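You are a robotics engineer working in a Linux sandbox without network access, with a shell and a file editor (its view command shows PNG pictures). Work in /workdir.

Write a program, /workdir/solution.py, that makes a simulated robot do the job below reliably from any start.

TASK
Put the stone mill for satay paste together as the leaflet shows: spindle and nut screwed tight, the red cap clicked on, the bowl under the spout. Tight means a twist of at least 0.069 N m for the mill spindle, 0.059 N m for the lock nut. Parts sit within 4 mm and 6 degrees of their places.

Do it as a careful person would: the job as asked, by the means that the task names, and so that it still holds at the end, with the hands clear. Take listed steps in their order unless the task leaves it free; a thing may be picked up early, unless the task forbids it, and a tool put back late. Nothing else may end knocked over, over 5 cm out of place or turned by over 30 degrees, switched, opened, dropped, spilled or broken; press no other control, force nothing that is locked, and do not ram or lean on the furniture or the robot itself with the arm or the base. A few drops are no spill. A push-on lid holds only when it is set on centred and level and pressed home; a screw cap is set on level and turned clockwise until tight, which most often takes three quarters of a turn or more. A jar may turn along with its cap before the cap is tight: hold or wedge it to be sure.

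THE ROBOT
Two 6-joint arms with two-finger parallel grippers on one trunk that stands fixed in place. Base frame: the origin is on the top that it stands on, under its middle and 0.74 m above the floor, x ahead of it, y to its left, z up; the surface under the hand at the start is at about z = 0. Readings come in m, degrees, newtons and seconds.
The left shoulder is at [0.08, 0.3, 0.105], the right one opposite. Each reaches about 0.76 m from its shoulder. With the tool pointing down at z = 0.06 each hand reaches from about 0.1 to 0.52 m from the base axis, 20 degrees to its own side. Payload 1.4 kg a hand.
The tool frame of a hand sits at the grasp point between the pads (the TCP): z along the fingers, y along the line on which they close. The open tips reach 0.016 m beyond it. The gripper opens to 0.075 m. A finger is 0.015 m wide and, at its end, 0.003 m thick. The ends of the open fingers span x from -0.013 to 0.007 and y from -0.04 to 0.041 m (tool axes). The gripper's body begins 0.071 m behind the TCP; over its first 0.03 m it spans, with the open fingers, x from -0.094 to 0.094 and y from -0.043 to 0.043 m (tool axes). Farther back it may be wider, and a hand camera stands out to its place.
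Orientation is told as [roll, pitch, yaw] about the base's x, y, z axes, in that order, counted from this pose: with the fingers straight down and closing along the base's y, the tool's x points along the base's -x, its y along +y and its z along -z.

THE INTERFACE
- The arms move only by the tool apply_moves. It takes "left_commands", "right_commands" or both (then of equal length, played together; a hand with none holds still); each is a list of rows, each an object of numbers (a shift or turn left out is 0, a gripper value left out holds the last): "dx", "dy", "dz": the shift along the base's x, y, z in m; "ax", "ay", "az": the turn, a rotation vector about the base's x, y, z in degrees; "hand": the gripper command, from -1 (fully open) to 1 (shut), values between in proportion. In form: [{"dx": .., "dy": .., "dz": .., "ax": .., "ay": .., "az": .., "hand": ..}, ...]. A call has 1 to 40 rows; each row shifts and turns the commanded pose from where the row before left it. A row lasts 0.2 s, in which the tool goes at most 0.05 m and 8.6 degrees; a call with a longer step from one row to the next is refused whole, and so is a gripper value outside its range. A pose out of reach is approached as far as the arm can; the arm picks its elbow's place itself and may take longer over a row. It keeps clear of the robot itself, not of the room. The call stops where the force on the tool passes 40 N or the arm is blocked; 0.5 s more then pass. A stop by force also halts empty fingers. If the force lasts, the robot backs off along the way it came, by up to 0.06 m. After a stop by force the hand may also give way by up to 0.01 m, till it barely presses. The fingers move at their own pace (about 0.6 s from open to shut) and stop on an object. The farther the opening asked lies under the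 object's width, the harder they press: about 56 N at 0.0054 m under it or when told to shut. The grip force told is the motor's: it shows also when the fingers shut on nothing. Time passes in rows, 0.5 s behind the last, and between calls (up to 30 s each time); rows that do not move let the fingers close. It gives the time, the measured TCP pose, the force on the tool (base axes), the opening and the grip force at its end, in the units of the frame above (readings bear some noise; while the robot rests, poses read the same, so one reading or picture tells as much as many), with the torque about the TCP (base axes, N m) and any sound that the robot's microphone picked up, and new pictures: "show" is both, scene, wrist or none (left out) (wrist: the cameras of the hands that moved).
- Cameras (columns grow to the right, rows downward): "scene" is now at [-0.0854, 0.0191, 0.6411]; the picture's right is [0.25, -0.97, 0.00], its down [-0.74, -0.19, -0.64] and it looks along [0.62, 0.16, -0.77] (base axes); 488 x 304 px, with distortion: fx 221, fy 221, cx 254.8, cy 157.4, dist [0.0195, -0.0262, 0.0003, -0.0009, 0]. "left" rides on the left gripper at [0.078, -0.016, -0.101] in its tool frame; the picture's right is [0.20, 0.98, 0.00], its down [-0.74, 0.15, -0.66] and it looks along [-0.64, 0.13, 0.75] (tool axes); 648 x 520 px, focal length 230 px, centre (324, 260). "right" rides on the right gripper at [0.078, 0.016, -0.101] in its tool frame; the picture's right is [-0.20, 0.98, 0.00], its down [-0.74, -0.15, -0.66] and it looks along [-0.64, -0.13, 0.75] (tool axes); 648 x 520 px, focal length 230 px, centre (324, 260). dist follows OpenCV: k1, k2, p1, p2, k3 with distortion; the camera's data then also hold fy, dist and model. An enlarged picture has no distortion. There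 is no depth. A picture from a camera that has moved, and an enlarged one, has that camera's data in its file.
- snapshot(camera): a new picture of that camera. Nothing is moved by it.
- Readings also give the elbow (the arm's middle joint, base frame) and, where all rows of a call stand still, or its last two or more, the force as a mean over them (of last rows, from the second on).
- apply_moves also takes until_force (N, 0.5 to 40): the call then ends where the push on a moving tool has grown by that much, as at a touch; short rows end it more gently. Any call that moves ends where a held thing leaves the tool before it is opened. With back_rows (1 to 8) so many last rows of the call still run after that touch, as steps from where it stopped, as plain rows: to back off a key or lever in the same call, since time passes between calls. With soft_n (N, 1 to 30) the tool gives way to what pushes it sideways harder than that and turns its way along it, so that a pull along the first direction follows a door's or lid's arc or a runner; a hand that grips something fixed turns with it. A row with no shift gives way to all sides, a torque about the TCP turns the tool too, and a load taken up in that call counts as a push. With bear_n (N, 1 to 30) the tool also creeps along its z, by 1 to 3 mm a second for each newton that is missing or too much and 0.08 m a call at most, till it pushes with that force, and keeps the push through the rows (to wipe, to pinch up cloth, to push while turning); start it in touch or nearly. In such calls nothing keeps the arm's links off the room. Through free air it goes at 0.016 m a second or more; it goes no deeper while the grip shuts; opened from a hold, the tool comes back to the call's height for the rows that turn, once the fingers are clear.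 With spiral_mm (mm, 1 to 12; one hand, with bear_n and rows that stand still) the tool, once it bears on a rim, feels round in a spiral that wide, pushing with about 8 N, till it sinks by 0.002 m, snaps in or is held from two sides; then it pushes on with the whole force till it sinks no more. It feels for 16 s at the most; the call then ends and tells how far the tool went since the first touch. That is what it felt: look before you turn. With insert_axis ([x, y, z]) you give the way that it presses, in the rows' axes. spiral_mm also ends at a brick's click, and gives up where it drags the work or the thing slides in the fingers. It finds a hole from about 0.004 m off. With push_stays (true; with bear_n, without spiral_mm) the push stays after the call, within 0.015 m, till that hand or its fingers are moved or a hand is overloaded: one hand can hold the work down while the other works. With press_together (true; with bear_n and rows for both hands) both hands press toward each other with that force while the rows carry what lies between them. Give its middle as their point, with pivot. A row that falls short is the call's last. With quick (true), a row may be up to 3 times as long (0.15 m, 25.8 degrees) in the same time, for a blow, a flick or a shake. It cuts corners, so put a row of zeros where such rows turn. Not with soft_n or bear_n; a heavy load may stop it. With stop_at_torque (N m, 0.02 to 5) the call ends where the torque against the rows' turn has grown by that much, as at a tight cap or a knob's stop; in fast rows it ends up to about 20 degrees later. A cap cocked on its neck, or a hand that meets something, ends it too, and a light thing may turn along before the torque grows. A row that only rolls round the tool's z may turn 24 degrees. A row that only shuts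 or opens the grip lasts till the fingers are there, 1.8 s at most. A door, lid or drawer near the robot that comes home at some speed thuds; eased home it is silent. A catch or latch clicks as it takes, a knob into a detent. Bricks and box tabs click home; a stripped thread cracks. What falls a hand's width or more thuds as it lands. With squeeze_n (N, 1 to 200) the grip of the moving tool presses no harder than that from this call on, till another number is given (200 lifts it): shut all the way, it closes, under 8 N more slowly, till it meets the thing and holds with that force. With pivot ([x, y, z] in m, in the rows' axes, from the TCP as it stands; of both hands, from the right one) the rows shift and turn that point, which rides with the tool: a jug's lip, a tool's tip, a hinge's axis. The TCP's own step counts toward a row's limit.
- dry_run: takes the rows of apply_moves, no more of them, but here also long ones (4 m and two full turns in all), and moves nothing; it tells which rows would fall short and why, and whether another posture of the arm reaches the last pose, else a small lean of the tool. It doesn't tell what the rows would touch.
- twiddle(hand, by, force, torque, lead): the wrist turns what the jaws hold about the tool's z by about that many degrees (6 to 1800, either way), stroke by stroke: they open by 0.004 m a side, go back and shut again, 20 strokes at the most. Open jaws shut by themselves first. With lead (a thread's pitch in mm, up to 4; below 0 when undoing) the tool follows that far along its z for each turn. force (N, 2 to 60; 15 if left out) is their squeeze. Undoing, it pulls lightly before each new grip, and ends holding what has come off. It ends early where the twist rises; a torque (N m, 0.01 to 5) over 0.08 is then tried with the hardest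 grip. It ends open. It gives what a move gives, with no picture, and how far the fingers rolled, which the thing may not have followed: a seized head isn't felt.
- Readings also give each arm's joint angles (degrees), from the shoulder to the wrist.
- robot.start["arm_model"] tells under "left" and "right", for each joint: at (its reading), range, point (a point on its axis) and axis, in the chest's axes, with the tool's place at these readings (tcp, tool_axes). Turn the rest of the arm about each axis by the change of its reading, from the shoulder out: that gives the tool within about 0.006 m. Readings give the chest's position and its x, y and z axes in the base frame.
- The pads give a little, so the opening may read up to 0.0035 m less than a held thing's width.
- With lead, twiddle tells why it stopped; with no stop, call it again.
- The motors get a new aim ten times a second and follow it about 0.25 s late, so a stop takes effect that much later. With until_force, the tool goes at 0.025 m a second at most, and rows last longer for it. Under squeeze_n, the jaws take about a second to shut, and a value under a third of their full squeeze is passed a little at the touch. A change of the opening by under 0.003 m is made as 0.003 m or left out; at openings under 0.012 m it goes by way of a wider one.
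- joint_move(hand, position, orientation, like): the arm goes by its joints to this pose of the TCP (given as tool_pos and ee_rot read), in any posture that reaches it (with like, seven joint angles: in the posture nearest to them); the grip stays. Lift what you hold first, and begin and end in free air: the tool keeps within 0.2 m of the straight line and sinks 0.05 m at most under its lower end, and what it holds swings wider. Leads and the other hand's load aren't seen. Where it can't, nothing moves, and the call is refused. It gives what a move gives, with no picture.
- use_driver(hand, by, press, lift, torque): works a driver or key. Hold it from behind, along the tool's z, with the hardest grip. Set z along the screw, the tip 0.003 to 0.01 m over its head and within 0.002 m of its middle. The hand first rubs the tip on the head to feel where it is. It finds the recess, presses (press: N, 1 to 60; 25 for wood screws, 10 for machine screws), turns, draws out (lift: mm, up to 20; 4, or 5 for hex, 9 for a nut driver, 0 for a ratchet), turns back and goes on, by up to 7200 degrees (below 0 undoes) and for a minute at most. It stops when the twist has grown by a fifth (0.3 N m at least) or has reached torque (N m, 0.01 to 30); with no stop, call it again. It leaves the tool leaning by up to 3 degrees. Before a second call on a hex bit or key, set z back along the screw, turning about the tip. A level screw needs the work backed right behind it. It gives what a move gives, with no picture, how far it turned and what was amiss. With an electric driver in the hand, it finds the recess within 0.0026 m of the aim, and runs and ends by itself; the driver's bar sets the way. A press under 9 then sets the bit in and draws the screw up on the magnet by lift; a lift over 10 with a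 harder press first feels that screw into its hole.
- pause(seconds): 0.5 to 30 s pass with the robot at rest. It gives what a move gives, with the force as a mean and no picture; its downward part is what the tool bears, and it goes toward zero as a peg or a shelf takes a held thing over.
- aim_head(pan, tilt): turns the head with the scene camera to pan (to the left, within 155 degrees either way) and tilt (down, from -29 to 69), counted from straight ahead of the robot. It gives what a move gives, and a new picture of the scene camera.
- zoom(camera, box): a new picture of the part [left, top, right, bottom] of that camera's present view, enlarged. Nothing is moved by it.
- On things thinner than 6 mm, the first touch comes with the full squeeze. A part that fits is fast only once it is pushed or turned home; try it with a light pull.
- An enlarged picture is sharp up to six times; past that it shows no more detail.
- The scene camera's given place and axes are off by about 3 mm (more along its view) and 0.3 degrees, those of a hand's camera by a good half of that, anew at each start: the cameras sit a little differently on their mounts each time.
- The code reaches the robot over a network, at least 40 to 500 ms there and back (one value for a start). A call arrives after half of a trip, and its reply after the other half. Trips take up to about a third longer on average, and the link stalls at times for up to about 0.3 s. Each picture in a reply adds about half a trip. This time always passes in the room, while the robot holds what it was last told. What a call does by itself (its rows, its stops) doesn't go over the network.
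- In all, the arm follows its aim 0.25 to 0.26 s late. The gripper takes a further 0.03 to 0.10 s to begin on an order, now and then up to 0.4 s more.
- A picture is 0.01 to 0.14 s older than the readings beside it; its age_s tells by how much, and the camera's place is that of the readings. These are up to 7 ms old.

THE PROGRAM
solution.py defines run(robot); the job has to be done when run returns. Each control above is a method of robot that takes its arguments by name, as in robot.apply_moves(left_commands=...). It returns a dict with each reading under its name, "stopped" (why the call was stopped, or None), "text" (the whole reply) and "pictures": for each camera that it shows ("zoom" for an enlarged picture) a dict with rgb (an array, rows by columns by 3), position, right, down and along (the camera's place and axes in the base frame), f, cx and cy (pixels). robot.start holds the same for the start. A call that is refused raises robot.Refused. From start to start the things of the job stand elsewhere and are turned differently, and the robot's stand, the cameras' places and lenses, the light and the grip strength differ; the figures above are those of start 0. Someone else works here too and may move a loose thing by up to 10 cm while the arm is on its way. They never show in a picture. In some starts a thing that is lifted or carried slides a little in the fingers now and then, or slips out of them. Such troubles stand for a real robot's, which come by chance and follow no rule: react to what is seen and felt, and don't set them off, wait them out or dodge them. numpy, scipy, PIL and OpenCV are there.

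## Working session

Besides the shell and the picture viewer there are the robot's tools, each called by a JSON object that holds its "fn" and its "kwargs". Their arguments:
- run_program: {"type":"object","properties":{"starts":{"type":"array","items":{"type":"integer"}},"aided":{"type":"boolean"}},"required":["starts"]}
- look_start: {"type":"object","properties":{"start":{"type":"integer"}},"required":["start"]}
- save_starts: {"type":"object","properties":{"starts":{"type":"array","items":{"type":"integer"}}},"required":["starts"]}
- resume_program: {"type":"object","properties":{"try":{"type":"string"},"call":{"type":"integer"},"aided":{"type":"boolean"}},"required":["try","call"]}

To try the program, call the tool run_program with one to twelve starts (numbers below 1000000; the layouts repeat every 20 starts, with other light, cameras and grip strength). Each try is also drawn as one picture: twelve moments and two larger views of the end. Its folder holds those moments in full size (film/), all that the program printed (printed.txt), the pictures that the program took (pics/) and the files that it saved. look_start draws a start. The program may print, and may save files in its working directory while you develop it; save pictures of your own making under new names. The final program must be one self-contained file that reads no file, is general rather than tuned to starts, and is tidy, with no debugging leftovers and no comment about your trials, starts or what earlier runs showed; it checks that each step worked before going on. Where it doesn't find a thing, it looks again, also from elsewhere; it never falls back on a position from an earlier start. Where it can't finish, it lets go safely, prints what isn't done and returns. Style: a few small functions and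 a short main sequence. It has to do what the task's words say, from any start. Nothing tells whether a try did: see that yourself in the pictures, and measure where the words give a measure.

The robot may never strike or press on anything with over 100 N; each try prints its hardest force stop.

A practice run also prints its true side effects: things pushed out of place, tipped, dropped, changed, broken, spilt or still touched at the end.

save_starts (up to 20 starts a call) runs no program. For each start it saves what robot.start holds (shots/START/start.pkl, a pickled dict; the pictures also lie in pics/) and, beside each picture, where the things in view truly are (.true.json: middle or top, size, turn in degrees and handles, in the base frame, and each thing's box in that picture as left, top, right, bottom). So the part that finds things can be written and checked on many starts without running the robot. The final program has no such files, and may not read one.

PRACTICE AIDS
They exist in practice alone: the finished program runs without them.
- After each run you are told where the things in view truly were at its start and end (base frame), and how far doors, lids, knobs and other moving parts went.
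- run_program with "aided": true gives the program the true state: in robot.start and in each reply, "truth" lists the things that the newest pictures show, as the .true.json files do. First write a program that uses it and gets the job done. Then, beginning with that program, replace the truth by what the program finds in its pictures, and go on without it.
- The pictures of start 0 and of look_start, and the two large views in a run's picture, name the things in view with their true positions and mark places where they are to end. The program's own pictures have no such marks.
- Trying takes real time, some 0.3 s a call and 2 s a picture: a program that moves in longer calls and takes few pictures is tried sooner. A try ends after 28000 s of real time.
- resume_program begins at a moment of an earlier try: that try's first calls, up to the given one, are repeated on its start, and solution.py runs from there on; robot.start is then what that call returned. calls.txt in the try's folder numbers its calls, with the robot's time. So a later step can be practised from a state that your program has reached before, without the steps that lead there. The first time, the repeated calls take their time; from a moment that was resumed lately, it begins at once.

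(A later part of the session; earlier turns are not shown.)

```bash
cd /workdir/runs && tail -12 018_start1/log.txt | cut -c1-260; echo; awk '$1>18 && $1<100' 018_start9/log.txt | grep -v "see .* \(board\)" | cut -c1-200 | head -120
```

```text
    try: trial(robot)
         ~~~~~^^^^^^^
  File "solution.py", line 1173, in trial
    for arm in shop.arms: calibrate(shop, arm)
                          ~~~~~~~~~^^^^^^^^^^^
  File "solution.py", line 742, in calibrate
    arm.travel(pose(middle + (-back * np.cos(heading), -back * np.sin(heading), height), aim(heading, lean * DEG)))
    ~~~~~~~~~~^^^^^^^^^^^^^^^^^^^^^^^^^^^^^^^^^^^^^^^^^^^^^^^^^^^^^^^^^^^^^^^^^^^^^^^^^^^^^^^^^^^^^^^^^^^^^^^^^^^^^
  File "solution.py", line 577, in travel
    raise Trouble("the arm was stopped on its way")
<run_path>.Trouble: the arm was stopped on its way


19 37s   mv r 20 [-125.83  225.8  -170.7 ]  p [ 277.5 -106.   229.1] F [-2.6, -2.0, -3.9] Mz -0.09 o 74.9 0.1 
20 37s see right f230 mill 0.81 [-4.82 -4.29  5.57 -1.16  2.89 -0.59] 
21 37s see right f660 fingers 0.90 [ 1.22  0.34 -2.92 -0.03 -0.07  0.02] 
22 42s   mv r 20 [ 69.34   3.44 -37.67]  p [ 345.  -100.9  191.5] F [0.8, 0.8, 1.1] Mz -0.04 o 74.9 0.1 
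23 42s see right f230 mill 0.79 [ 1.04 -0.54 -1.33  0.22 -0.28  0.2 ] 
24 42s see right f643 fingers 0.92 [ 0.02  0.01 -0.02 -0.02 -0.01 -0.02] 
25 48s   mv r 20 [-40.22  70.27  -2.82]  p [306.1 -32.9 187.8] F [-1.1, -1.0, -1.4] Mz 0.01 o 74.9 0.1 
26 48s see right f230 mill 0.86 [-0.66 -1.23  1.43  0.14 -0.07  0.02] 
27 48s see right f643 fingers 0.88 [-0.    0.01 -0.02 -0.   -0.01  0.  ] 
28 54s   mv r 20 [  94.94 -297.83  214.75]  p [ 402.2 -328.7  401. ] F [0.4, 0.2, 1.0] Mz 0.03 o 74.9 0.0 
28 54s SAVED p0 call 28
28 54s PLAN spindle left cost 0.0 lean 23 [ 0.18 79.09 85.92 36.59 -1.8  -1.23] seat
29 55s   mv l 1 [0. 0. 0.]  p [404.5 328.7 395.5] F [-0.3, -0.4, 0.6] Mz 0.04 o 33.5 0.1 
30 60s   mv l 20 [  17.37  -33.58 -259.21]  p [421.7 296.3 140.7] F [0.5, -0.2, 0.6] Mz -0.02 o 33.5 0.0 
31 60s see left f230 mill 0.92 [-1.73 -0.07 -1.97 -0.04  0.23  0.03] 
32 60s see left f700 spindle 0.69 [ 0.1   0.61  0.35 -0.24  0.01 -0.03] 
33 63s   mv l 7 [  2.19  -2.1  -51.28]  p [423.2 293.4  87.3] F [-0.5, 1.1, 1.4] Mz 0.02 o 33.5 0.1 
34 64s   mv l 3 [0.55 0.64 1.69]  p [423.9 294.3  86.7] F [0.3, 0.2, 1.1] Mz 0.0 o 33.5 0.0 
35 65s   mv l 3 [-0.01 -0.07  1.9 ]  p [423.8 294.   86.8] F [-0.1, 0.2, 0.3] Mz 0.01 o 33.5 0.0 
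36 66s   mv l 3 [0.05 0.12 1.57]  p [424.  294.1  88.5] F [0.4, -0.5, -0.8] Mz -0.02 o 33.5 0.1 
37 66s see left f700 spindle 0.67 [-0.86  0.16  0.2  -0.13  0.06 -0.01] 
38 68s   mv l 5 [ -0.02   0.84 -29.65]  p [423.2 294.4  62.5] F [-0.9, 0.1, 0.3] Mz 0.0 o 33.5 0.0 
39 69s   mv l 3 [ 0.63  0.43 -2.92]  p [423.9 293.9  57.4] F [-0.9, 0.0, 0.5] Mz 0.0 o 33.5 0.1 
40 71s   mv l 3 [0.06 0.73 1.02]  p [424.3 295.1  57.5] F [1.2, 0.0, 0.5] Mz 0.0 o 33.5 0.0 
41 72s   mv l 3 [-0.19 -0.1   0.81]  p [424.3 295.5  57.6] F [0.5, -0.3, 0.2] Mz 0.03 o 33.5 0.0 
42 73s   mv l 3 [-0.19 -0.34  0.75]  p [424.4 295.2  57.7] F [0.6, 0.1, -0.2] Mz 0.0 o 33.5 0.1 
43 74s   mv l 3 [-0.25 -0.16  0.69]  p [424.3 295.3  59. ] F [0.8, 0.2, -0.3] Mz -0.03 o 33.5 0.1 
44 74s see left f687 spindle 0.71 [-0.49  0.39 -0.11 -0.05  0.02 -0.01] 
45 76s   mv l 3 [ 0.12  0.11 -0.26]  p [423.5 295.2  58.9] F [-0.9, -0.2, 0.3] Mz 0.01 o 33.5 0.1 
46 77s   mv l 3 [ 0.74  0.17 -0.13]  p [424.2 295.5  60.4] F [-5.3, -1.0, -0.7] Mz 0.0 o 33.5 0.1 
47 78s   mv l 3 [ 0.16 -0.06 -1.16]  p [424.5 295.4  60.5] F [-0.3, -0.6, 0.8] Mz 0.01 o 33.5 0.0 
48 79s   mv l 3 [-0.05  0.01 -1.06]  p [424.7 295.3  60.4] F [-0.4, 0.0, 0.3] Mz -0.02 o 33.5 0.0 
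49 80s   mv l 3 [-0.17  0.07 -1.  ]  p [424.9 295.6  59.8] F [0.4, 0.4, 1.5] Mz -0.02 o 33.5 0.1 
50 82s   mv l 3 [-0.29 -0.11 -0.64]  p [424.5 295.3  58.2] F [-1.4, 0.2, -1.7] Mz -0.02 o 33.5 0.0 
51 83s   mv l 1 [0. 0. 0.] {'squeeze_n': 40} p [424.4 295.4  58. ] F [0.3, 0.0, 0.7] Mz -0.03 o 10.9 32.1 
52 86s   mv l 9 [ 0.36  0.13 76.98]  p [424.4 295.3 129.4] F [-0.9, 0.9, -2.5] Mz -0.01 o 10.9 32.3 
53 91s   mv l 20 [ -58.87 -315.09   49.5 ]  p [366.7 -17.5 180.6] F [-1.7, 1.1, -2.3] Mz 0.02 o 10.9 31.9 
54 91s see left f230 mill 0.85 [ 1.58 -2.17  1.37 -0.14 -0.35  0.04] 
55 91s see left f505 spindle 0.67 [ 0.02 -0.81 -0.04 -0.31 -0.12 -0.  ] 
55 91s see left f505 mill 0.85 [ 0.   -0.02  0.15  0.02  0.01  0.01] 
56 91s see scene f1092 spindle 0.42 [ 0.02  0.    0.36 -0.24 -0.07 -0.01] 
56 91s see scene f1092 mill 0.78 [-0.05 -0.41  0.65  0.05  0.04  0.02] 
57 93s   mv l 4 [ -3.14  -3.68 -18.28]  p [363.9 -21.9 159.5] F [2.4, -3.1, 0.0] Mz -0.03 o 10.9 32.6 
58 94s   mv l 3 [-0.27  0.57  2.26]  p [363.4 -21.2 162.3] F [1.1, -1.0, 0.3] Mz 0.02 o 10.9 32.2 
59 94s see left f230 mill 0.85 [ 0.06  0.46  0.42  0.04 -0.05  0.03] 
60 94s see left f567 spindle 0.67 [ 0.02 -0.22  0.14  0.17  0.03  0.  ] 
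60 94s see left f567 mill 0.79 [-0.03  0.04  0.14  0.01 -0.    0.02] 
61 94s see scene f1092 spindle 0.43 [-0.02 -0.07  0.07  0.48  0.04 -0.01] 
61 94s see scene f1092 mill 0.78 [-0.02 -0.28  0.37  0.01  0.03  0.02] 
62 96s   mv l 3 [ 1.28 -0.57 -7.67]  p [364.7 -22.5 155.2] F [1.5, -1.7, 0.4] Mz 0.0 o 10.9 31.6 
63 97s   mv l 3 [-0.02  0.59 -0.46]  p [364.2 -22.  156.2] F [-0.2, 1.1, -2.2] Mz 0.0 o 10.9 32.0 
64 98s   mv l 3 [ 0.33  0.16 -1.1 ]  p [363.8 -22.1 156.6] F [-0.6, 0.1, -2.3] Mz -0.05 o 10.9 32.4 
65 100s   mv l 3 [ 0.53  0.2  -1.18]  p [363.7 -22.  155.9] F [-0.8, 1.1, -1.6] Mz 0.04 o 10.9 32.3 
66 101s   mv l 3 [ 0.59  0.14 -0.76]  p [363.7 -22.  155.6] F [-1.6, 1.1, -1.0] Mz -0.05 o 10.9 32.2 
67 102s   mv l 3 [ 0.59  0.14 -0.58]  p [363.9 -21.7 155.2] F [-0.2, 0.3, -0.7] Mz 0.01 o 10.9 31.2 
68 103s   mv l 3 [ 0.39 -0.03 -0.28]  p [364.6 -22.  152.7] F [0.8, -1.4, 0.6] Mz 0.0 o 10.9 32.1 
69 103s see left f230 mill 0.84 [-0.54  0.41  0.01  0.04  0.06  0.04] 
70 103s see left f602 spindle 0.70 [0.02 0.33 0.12 0.46 0.02 0.  ] 
70 103s see left f602 mill 0.80 [-0.04  0.04  0.04  0.   -0.    0.01] 
71 103s see scene f1092 spindle 0.50 [ 0.01  0.15 -0.07 -0.04  0.04  0.  ] 
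71 103s see scene f1092 mill 0.77 [-0.02 -0.21  0.26  0.    0.02  0.01] 
72 105s   mv l 3 [ 0.53  0.83 -0.09]  p [365.1 -21.5 151.8] F [0.6, -0.6, -0.2] Mz 0.01 o 10.9 31.8 
73 106s   mv l 3 [0.03 0.26 0.65]  p [365.6 -21.1 153.7] F [2.1, -2.1, 1.7] Mz 0.0 o 10.9 32.4 
74 107s   mv l 3 [-0.33 -0.05 -0.76]  p [365.4 -21.3 153.5] F [0.7, -0.7, -0.2] Mz 0.02 o 10.9 32.5 
75 109s   mv l 3 [-0.16  0.08 -0.53]  p [365.  -21.  151.2] F [0.9, -0.8, -0.2] Mz -0.03 o 10.9 32.1 
76 110s   mv l 3 [ 0.08 -0.1   0.85]  p [365.6 -21.4 152.5] F [-1.2, 1.0, -2.5] Mz -0.03 o 10.9 31.9 
76 110s TRUTH spindle [0.364, -0.026, 0.147] -140.0 0 belief [363.6  -24.93 147.24] out 11.9 spin -50.0
77 111s   mv l 2 [-0.49  0.22 -5.  ]  p [365.5 -20.5 148.3] F [4.3, -5.2, 3.4] Mz 0.04 o 10.9 32.1 
77 111s feed 7.691345636341153 -3.7134165972724547 [-0.76 -0.33  0.   -0.06  0.02  0.13]
78 112s   mv l 3 [-0.42 -0.69 -6.  ]  p [365.  -20.9 147.8] F [2.3, -2.8, 5.3] Mz -0.01 o 10.9 32.2 
78 112s feed 7.221152226742493 1.7944552802131977 [-0.13  0.2   0.    0.54  0.03  0.02]
79 113s   mv l 2 [ 0.08 -0.3  -5.97]  p [365.4 -20.9 147.4] F [-0.1, 1.1, 2.4] Mz 0.04 o 10.9 32.6 
79 113s feed 6.85631422045964 7.367885114943976 [-0.53  0.82  0.    0.93  0.13  0.06]
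80 114s   mv l 3 [-0.32 -0.3  -6.22]  p [364.  -21.9 146.8] F [-6.9, 5.9, 0.7] Mz -0.06 o 10.9 31.8 
80 114s feed 6.236662112507927 12.98792657562779 [ 1.28  0.69  0.    0.93  0.04 -0.38]
81 114s see left f230 mill 0.80 [ 0.69 -1.   -1.17 -0.05 -0.   -0.05] 
82 114s see left f629 spindle 0.68 [ 0.04 -1.08  0.02 -0.98 -0.02  0.01] 
82 114s see left f629 mill 0.79 [-0.01 -0.02  0.    0.01  0.   -0.01] 
83 114s see scene f1092 spindle 0.36 [-0.  0.  0.  0.  0.  0.] MISS
83 114s see scene f1092 mill 0.77 [-0.01 -0.18  0.21 -0.    0.02  0.02] 
83 114s TRUTH spindle [0.364, -0.025, 0.143] -140.0 0 belief [362.83 -24.56 142.91] out 7.5 spin -50.3
84 117s   mv l 8 [ 0.86 -0.4  -0.31]  p [366.9 -21.  146.7] F [-2.3, 3.4, 2.2] Mz -0.24 o 10.9 32.0 
85 121s   mv l 14 [-3.16 -0.2   0.77] {'stop_at_torque': 0.12} p [363.6 -23.2 146.9] F [-3.9, 4.8, 1.2] Mz 0.01 o 10.9 32.9 
86 122s   mv l 1 [ 0.32 -0.9  12.69]  p [364.2 -22.1 147.7] F [0.8, 0.0, 0.1] Mz 0.03 o 10.9 33.0 
87 123s   mv l 4 [ 0.09  0.03 16.  ]  p [363.8 -22.9 148.1] F [-8.1, 6.0, -11.1] Mz 0.01 o 10.9 31.9 
87 123s pull 7.952152340081179 8.207784550877184
88 124s   mv l 1 [ -0.01   0.39 -14.92]  p [363.7 -22.9 148.1] F [5.6, -4.7, 4.7] Mz -0.05 o 10.9 32.1 
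89 125s   mv l 1 [0. 0. 0.]  p [363.5 -23.  147.8] F [1.4, -1.0, 0.7] Mz -0.02 o 23.8 0.1 
90 128s   mv l 10 [ 14.01 -12.97 -10.86]  p [370.1 -34.2 131. ] F [5.1, -6.1, 2.0] Mz 0.03 o 24.2 0.4 
91 128s see left f230 mill 0.86 [-0.5   1.29  1.63  0.13 -0.09 -0.03] 
92 128s see left f569 mill 0.88 [ 0.01 -0.03  0.07  0.03 -0.03  0.01] 
92 128s see left f569 spindle 0.48 [-0.1  -0.18  0.78 -0.34  0.1   0.  ] 
93 135s   mv l 27 [ 33.1  363.94 263.86]  p [410.5 329.1 400. ] F [-0.6, -1.6, -4.4] Mz 0.05 o 23.8 0.0 
94 135s see scene f1091 mill 0.80 [-0.01 -0.15  0.19 -0.    0.02  0.02] 
94 135s see scene f1091 spindle 0.63 [ 0.    0.07 -0.13 -0.03  0.04 -0.  ] 
94 135s TRUTH spindle [0.364, -0.025, 0.142] 138.0 0 belief [363.03 -24.93 144.3 ] out 8.9 spin -91.9
94 135s TIGHTEN left 19 lean 45
95 136s   mv l 1 [0. 0. 0.]  p [410.3 329.2 399.8] F [0.5, -0.6, -1.6] Mz 0.01 o 33.9 0.1 
96 141s   mv l 20 [ -26.15 -392.43 -228.21]  p [383.  -64.3 175.4] F [1.2, -3.3, 1.7] Mz 0.01 o 33.9 0.0 
97 141s see left f230 mill 0.82 [-1.48  3.19  1.01  0.01 -0.19  0.16] 
98 141s see left f663 spindle 0.42 [ 0.05 -0.15  0.03  0.09  0.1  -0.01] 
99 143s   mv l 6 [-20.82  42.43   3.11]  p [375.1 -46.2 171.5] F [1.5, -3.4, -2.5] Mz -0.03 o 33.5 0.1 
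```

```bash
cd /workdir/runs && for s in 3 14; do grep -n "PLAN red cap" 018_start$s/log.txt | head -1; awk '/PLAN red cap/{f=1} f' 018_start$s/log.txt | grep -v "see .* \(board\|mill\)" | awk '/TRUTH red cap/{g=1} g' | cut -c1-190 | head -52; done
```

```text
1244:843 1375s PLAN red cap right cost 1.6 lean 45 [ 42.09 106.77  42.07  75.19   2.45  -2.32] seat
883 1426s TRUTH red cap [0.335, 0.024, 0.224] 151.0 3 belief [335.62  25.6  223.19] out 9.1 spin -60.0
884 1427s   mv r 2 [ 0.09 -0.15 -5.02]  p [336.   19.5 228.1] F [2.1, 3.2, 4.3] Mz -0.01 o 16.7 35.6 
884 1427s feed 7.225718929499566 -1.6505864085664501 [ 0.9  -0.22  0.   -0.31 -0.01  0.14]
885 1428s   mv r 3 [ 0.88 -0.36 -5.94]  p [337.5  19.6 223.4] F [0.6, 0.9, 1.4] Mz 0.0 o 16.7 35.9 
885 1428s feed 2.5869681972406635 -0.42067717729164184 [-0.36 -0.96  0.   -1.04  0.05 -0.04]
886 1429s   mv r 2 [-0.48 -0.31 -5.87]  p [338.5  19.5 220.7] F [-1.4, -1.1, 1.6] Mz -0.06 o 16.7 35.2 
886 1429s feed -0.20075550153181795 2.6693129457503115 [-1.29 -1.13 -0.   -0.57  0.17  0.07]
887 1431s   mv r 3 [-1.4  -0.12 -5.96]  p [337.2  21.1 220.4] F [-0.2, -0.1, 2.9] Mz 0.02 o 16.7 35.5 
887 1431s feed -0.5030075109422488 8.282529001671946 [ 0.65 -1.94 -0.   -0.68  0.13  0.04]
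888 1432s   mv r 3 [-0.09 -1.71 -5.96]  p [337.2  21.2 219.9] F [-1.4, -1.5, 1.8] Mz 0.04 o 16.7 35.3 
888 1432s feed -0.9452225777961083 13.708936672277137 [ 0.69 -2.08 -0.   -1.08  0.21  0.12]
890 1432s see right f700 red cap 0.69 [-0.22 -0.46 -0.06 -0.4   0.17  0.  ] 
890 1432s see right f700 crank arm 0.00 [ 0.  0.  0.  0. -0.  0.] MISS
891 1432s see scene f1180 red cap 0.27 [ 0. -0. -0.  0. -0.  0.] MISS
891 1432s see scene f1180 crank arm 0.85 [ 0.01 -0.09  0.35  0.11  0.76 -0.02] 
891 1432s TRUTH red cap [0.336, 0.025, 0.214] 151.0 4 belief [337.49  27.04 214.04] out 0.6 spin -60.1
892 1435s   mv r 2 [-0.01  0.06 -8.  ]  p [337.4  20.9 219.5] F [-1.4, 0.5, 6.7] Mz -0.03 o 16.7 35.6 
892 1435s press 0.33968502542045714 [ -2.18  -7.11 -21.6 ] None [-1.7  -2.83  0.34 -1.66  0.11  0.  ]
893 1436s   mv r 2 [-0.01  0.06 -8.  ]  p [337.   21.4 219. ] F [-3.2, -4.1, 6.0] Mz -0.01 o 16.7 35.1 
893 1436s press 0.03158625920686381 [ -1.74  -7.49 -29.15] None [-1.13 -3.28  0.03 -2.88  0.29  0.01]
894 1437s   mv r 2 [-0.01  0.06 -8.  ]  p [336.8  20.7 217.5] F [-3.3, -3.4, 10.2] Mz -0.01 o 16.7 35.6 heard: snap
894 1437s press -1.3204365652571493 [ -1.52  -6.67 -35.69] snap [-1.28 -2.62 -1.32 -3.58  0.42  0.01]
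895 1438s   mv r 2 [-0.01  0.06 -8.  ]  p [337.1  21.2 216.8] F [-6.1, -5.3, 10.8] Mz -0.08 o 16.7 34.7 
895 1438s press -1.8545370982418963 [ -1.77  -7.06 -43.04] None [-1.34 -3.37 -1.85 -4.76  0.67  0.03]
896 1439s   mv r 2 [-0.01  0.06 -8.  ]  p [337.5  22.1 216.1] F [-7.1, -4.5, 12.5] Mz -0.03 o 16.7 35.0 
896 1439s press -2.3947430711751356 [ -2.12  -7.84 -50.38] None [-1.29 -4.53 -2.39 -5.97  0.88  0.05]
897 1440s   mv r 2 [-0.01  0.06 -8.  ]  p [337.5  23.6 213.3] F [-8.0, -7.0, 15.2] Mz -0.04 o 16.7 35.7 
897 1440s press -5.143798092077198 [ -2.05  -9.22 -55.59] None [-0.54 -5.8  -5.14 -6.55  1.03  0.06]
898 1441s   mv r 2 [-0.01  0.06 -8.  ]  p [337.5  25.  211.5] F [-8.6, -6.9, 15.4] Mz -0.03 o 16.7 35.2 
898 1441s press -6.818136726409007 [ -1.98 -10.5  -61.82] None [ 0.13 -7.1  -6.82 -7.55  1.23  0.08]
899 1442s   mv r 2 [-0.01  0.06 -8.  ]  p [337.1  26.4 211. ] F [-9.8, -8.3, 17.1] Mz -0.08 o 16.7 35.4 
899 1442s press -7.2164379937989915 [ -1.55 -11.8  -69.33] None [ 1.16 -8.25 -7.22 -8.29  1.27  0.09]
900 1443s   mv r 2 [-0.01  0.06 -8.  ]  p [336.2  29.5 210.4] F [-11.7, -9.5, 18.3] Mz -0.07 o 16.7 35.3 
900 1443s press -7.661463269362111 [ -0.56 -14.79 -76.75] None [  3.39 -10.78  -7.66  -9.54   1.39   0.12]
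901 1444s   mv r 2 [-0.01  0.06 -8.  ]  p [332.1  45.6 210.4] F [-13.3, -8.0, 18.2] Mz -0.08 o 17.0 35.9 
901 1444s press -7.53462542970407 [  3.82 -30.76 -84.68] None [ 14.05 -24.28  -7.53 -12.49   0.41   0.04]
902 1446s   mv r 2 [-0.01  0.06 -8.  ]  p [330.4  61.  210. ] F [-12.9, -4.8, 16.6] Mz -0.1 o 17.0 36.3 
902 1446s press -7.800649030071324 [  5.81 -46.01 -92.2 ] None [ 21.2  -38.77  -7.8  -15.71  -0.18  -0.02]
903 1447s   mv r 3 [-0.01  0.06 -8.  ]  p [330.9  73.1 208.9] F [-11.1, -2.0, 16.0] Mz -0.09 o 17.0 36.9 
903 1447s press -8.801697607512828 [  5.54 -57.97 -99.03] None [ 24.57 -51.06  -8.8  -18.5   -0.6   -0.1 ]
904 1449s   mv r 3 [-0.01  0.06 -8.  ]  p [330.2  84.5 220.4] F [-1.3, -1.6, 0.0] Mz 0.02 o 17.0 36.3 stops so far: 1 | stopped in row 3 (right hand): the arm was blocked (hand on something 
904 1449s press 3.2280064511600597 [ 1.45 -5.5   4.28] None [ 27.79 -63.3    3.23 -22.99  -0.62  -0.13]
904 1449s red cap: it does not click
905 1450s   mv r 1 [-1.45  5.5  -4.28]  p [330.5  88.3 219. ] F [-0.5, -0.8, 2.6] Mz 0.02 o 17.0 36.1 stops so far: 1
906 1451s   mv r 5 [ 0.09 -0.39 50.  ]  p [330.   73.6 227.5] F [-1.3, -2.6, -7.1] Mz 0.03 o 16.7 35.2 stops so far: 1
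907 1457s   mv r 20 [ -64.64   15.6  -171.21]  p [333.9 114.4 216.7] F [-0.1, -1.7, -0.4] Mz -0.09 o 16.7 35.0 stops so far: 2 | stopped in row 20 (right hand): the arm was blocked; the comm
907 1457s red cap: the arm was stopped on its way
908 1458s   mv r 1 [-2.62  5.14 -4.47]  p [333.3 116.6 215.6] F [-0.6, -5.3, 0.8] Mz 0.0 o 16.7 35.1 stops so far: 2
909 1460s   mv r 5 [ 0.12 -0.4  50.01]  p [329.8 106.5 220.8] F [-1.8, -6.7, -8.2] Mz -0.01 o 16.7 35.4 stops so far: 2
910 1465s   mv r 20 [ -64.44  -17.3  -164.51]  p [333.5 114.5 216.2] F [-0.5, -1.5, 0.0] Mz -0.07 o 16.7 35.0 stops so far: 3 | stopped in row 20 (right hand): the arm was blocked; the comma
910 1465s red cap: the arm was stopped on its way
911 1466s   mv r 1 [-2.67  5.06 -4.44]  p [333.2 117.6 215.4] F [-0.4, -3.2, 1.0] Mz 0.02 o 16.7 35.2 stops so far: 3
1304:907 1756s PLAN red cap right cost 1.7 lean 30 [ 44.94 113.61  45.19  48.65  -2.87   7.3 ] seat
947 1820s TRUTH red cap [0.413, -0.117, 0.224] 141.0 5 belief [ 413.71 -116.18  223.82] out 9.7 spin -130.0
948 1821s   mv r 2 [ 0.2   0.42 -5.05]  p [ 415.6 -120.8  224.1] F [1.6, 0.5, 0.7] Mz 0.02 o 16.8 37.3 
948 1821s feed 4.864779624293903 -7.193805949027768 [ 0.12  0.49  0.   -0.01 -0.06 -0.08]
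949 1823s   mv r 3 [ 0.39  0.52 -6.  ]  p [ 416.  -120.   220.3] F [3.9, 1.3, 4.8] Mz 0.01 o 16.8 37.3 
949 1823s feed 1.1846834275633187 -5.1316769653955925 [ 0.11 -0.47  0.   -0.66  0.45  0.07]
950 1824s   mv r 2 [-0.02 -0.16 -5.89]  p [ 417.3 -121.6  219.4] F [2.4, 1.6, 4.8] Mz -0.06 o 16.8 37.2 
950 1824s feed 0.3584396601775803 -0.12777455416417166 [-1.98 -0.03  0.   -0.76  0.5  -0.12]
951 1826s   mv r 3 [-1.32  1.47 -5.82]  p [ 417.2 -120.1  219.1] F [1.0, -0.3, 5.0] Mz -0.03 o 16.8 36.7 
951 1826s feed 0.060314676795124984 5.335052348644202 [-1.   -1.2   0.   -0.98  0.75  0.07]
952 1827s   mv r 2 [-1.22 -0.02 -5.81]  p [ 418.2 -120.   218.5] F [-2.6, -2.5, 0.9] Mz 0.04 o 16.8 36.6 
952 1827s feed -0.5690706284984607 10.54751699111752 [-1.72 -1.84 -0.   -0.77  0.76 -0.19]
953 1829s   mv r 3 [-2.23 -0.1  -5.84]  p [ 418.3 -120.1  217.3] F [-4.7, -3.8, 1.7] Mz 0.08 o 16.8 36.8 
953 1829s feed -1.7609822239605168 15.156282727919512 [-1.85 -1.84 -0.   -0.95  0.57 -0.22]
954 1830s   mv r 3 [-2.33  0.04 -5.84]  p [ 418.8 -120.2  217. ] F [0.0, -0.9, 7.9] Mz 0.0 o 16.8 36.8 
954 1830s feed -2.0266149760852223 20.65294823652141 [-2.36 -2.11 -0.   -1.1   0.72  0.03]
956 1830s see right f700 red cap 0.74 [-0.11 -0.34 -0.26 -0.61  0.22  0.  ] 
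956 1830s see right f700 crank arm 0.84 [ 0.06  0.01 -0.31 -0.14 -0.27  0.72] 
957 1830s see scene f1088 red cap 0.32 [ 0.  0.  0. -0.  0.  0.] MISS
957 1830s see scene f1088 crank arm 0.75 [-0.07  0.    0.05 -0.1   0.12  0.3 ] 
957 1830s TRUTH red cap [0.417, -0.117, 0.214] 140.0 7 belief [ 418.17 -115.48  212.87] out -1.4 spin -131.1
958 1834s   mv r 3 [-0.07  0.03 -8.02]  p [ 420.1 -119.7  215.5] F [0.0, -1.3, 11.0] Mz -0.04 o 16.8 36.7 heard: snap
958 1834s press -2.7551818252832647 [ -9.43   0.78 -27.06] snap [-2.85 -3.01 -2.76 -3.02  1.55  0.04]
959 1836s   mv r 3 [-0.07  0.03 -8.02]  p [ 421.4 -119.8  214.9] F [-0.7, -2.6, 13.6] Mz 0.05 o 16.8 37.2 
959 1836s press -3.1099847096838795 [-10.79   0.91 -34.32] None [-4.08 -4.01 -3.11 -4.08  2.12  0.08]
960 1838s   mv r 3 [-0.07  0.03 -8.01]  p [ 422.9 -119.4  214.6] F [-2.5, -3.1, 12.5] Mz 0.02 o 16.8 36.8 
960 1838s press -3.139800813636518 [-12.36   0.53 -41.86] None [-5.14 -5.57 -3.14 -5.34  2.77  0.13]
961 1839s   mv r 3 [-0.07  0.03 -8.01]  p [ 425.4 -119.2  214. ] F [-5.4, -4.1, 14.3] Mz 0.01 o 16.8 36.9 
961 1839s press -3.458390441609985 [-14.93   0.35 -49.11] None [-7.08 -7.62 -3.46 -6.63  3.33  0.19]
962 1841s   mv r 3 [-0.07  0.03 -8.01]  p [ 429.3 -118.6  213.1] F [-3.4, -4.1, 16.8] Mz 0.06 o 16.8 37.1 
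962 1841s press -4.025269960387306 [-18.9   -0.22 -56.02] None [ -9.9  -10.9   -4.03  -8.03   4.17   0.29]
963 1842s   mv r 3 [-0.07  0.03 -8.01]  p [ 434.8 -117.2  210.3] F [-3.8, -4.9, 17.0] Mz 0.03 o 16.8 37.3 
963 1842s press -6.568673094438191 [-24.43  -1.57 -61.07] None [-13.4  -15.76  -6.57  -9.16   4.89   0.39]
964 1844s   mv r 3 [-0.07  0.03 -8.01]  p [ 440.3 -115.9  207.5] F [-3.9, -5.1, 16.8] Mz 0.0 o 16.8 38.0 
964 1844s press -9.019162129141 [-29.97  -2.83 -66.07] None [-16.94 -20.64  -9.02 -10.67   5.73   0.54]
965 1845s   mv r 3 [-0.07  0.03 -8.01]  p [ 445.5 -114.   206.7] F [-3.2, -4.8, 16.9] Mz 0.0 o 16.8 37.0 
965 1845s press -9.468597373338923 [-35.25  -4.71 -73.08] None [-19.76 -25.87  -9.47 -12.3    6.52   0.7 ]
966 1847s   mv r 3 [-0.07  0.03 -8.01]  p [ 449.8 -112.   206.3] F [-6.5, -6.6, 18.1] Mz -0.01 o 16.8 36.9 
966 1847s press -9.559427023853011 [-39.64  -6.68 -80.51] None [-21.8  -30.55  -9.56 -13.75   7.23   0.87]
967 1848s   mv r 3 [-0.07  0.03 -8.01]  p [ 453.8 -110.6  205.7] F [-6.8, -4.4, 18.8] Mz -0.11 o 16.8 37.2 
967 1848s press -9.899078350147086 [-43.72  -8.06 -87.78] None [-24.   -34.48  -9.9  -14.94   7.76   1.02]
968 1850s   mv r 3 [-0.07  0.03 -8.01]  p [ 457.1 -108.4  202.5] F [-7.3, -6.6, 22.7] Mz 0.02 o 16.8 37.0 
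968 1850s press -12.861480990794064 [-47.05 -10.21 -92.45] None [-25.13 -38.55 -12.86 -16.16   8.23   1.17]
969 1852s   mv r 3 [-0.07  0.03 -8.  ]  p [ 460.9 -106.4  201.1] F [-7.5, -5.4, 21.1] Mz -0.08 o 16.8 36.6 
969 1852s press -14.017859075145276 [-50.92 -12.18 -98.92] None [-26.79 -42.78 -14.02 -17.38   8.68   1.33]
970 1853s   mv r 3 [-0.07  0.03 -8.  ]  p [ 464.5 -103.9  199.9] F [-7.4, -5.4, 20.4] Mz -0.01 o 16.8 37.0 
970 1853s press -14.993297424582707 [ -54.6   -14.64 -105.6 ] None [-27.98 -47.25 -14.99 -18.62   9.07   1.49]
971 1855s   mv r 3 [-0.07  0.03 -8.  ]  p [ 468.8 -101.   198.2] F [-8.8, -6.9, 21.9] Mz -0.05 o 16.8 37.4 
971 1855s press -16.40100603426501 [ -58.97  -17.51 -111.75] None [-29.33 -52.58 -16.4  -20.15   9.55   1.7 ]
972 1857s   mv r 3 [-0.07  0.03 -8.  ]  p [475.3 -97.7 210.7] F [-4.2, -1.5, 3.2] Mz -0.03 o 16.8 37.2 stops so far: 1 | stopped in row 3 (right hand): the arm was blocked (hand on something
972 1857s press -3.0070132601159565 [ 3.99  2.39 10.51] None [-31.47 -60.52  -3.01 -23.96  10.8    2.3 ]
972 1857s red cap: it does not click
973 1858s   mv r 1 [ -3.99  -2.39 -10.51]  p [474.3 -97.7 210.5] F [-0.4, -0.5, 4.4] Mz -0.06 o 16.8 37.3 stops so far: 1
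```

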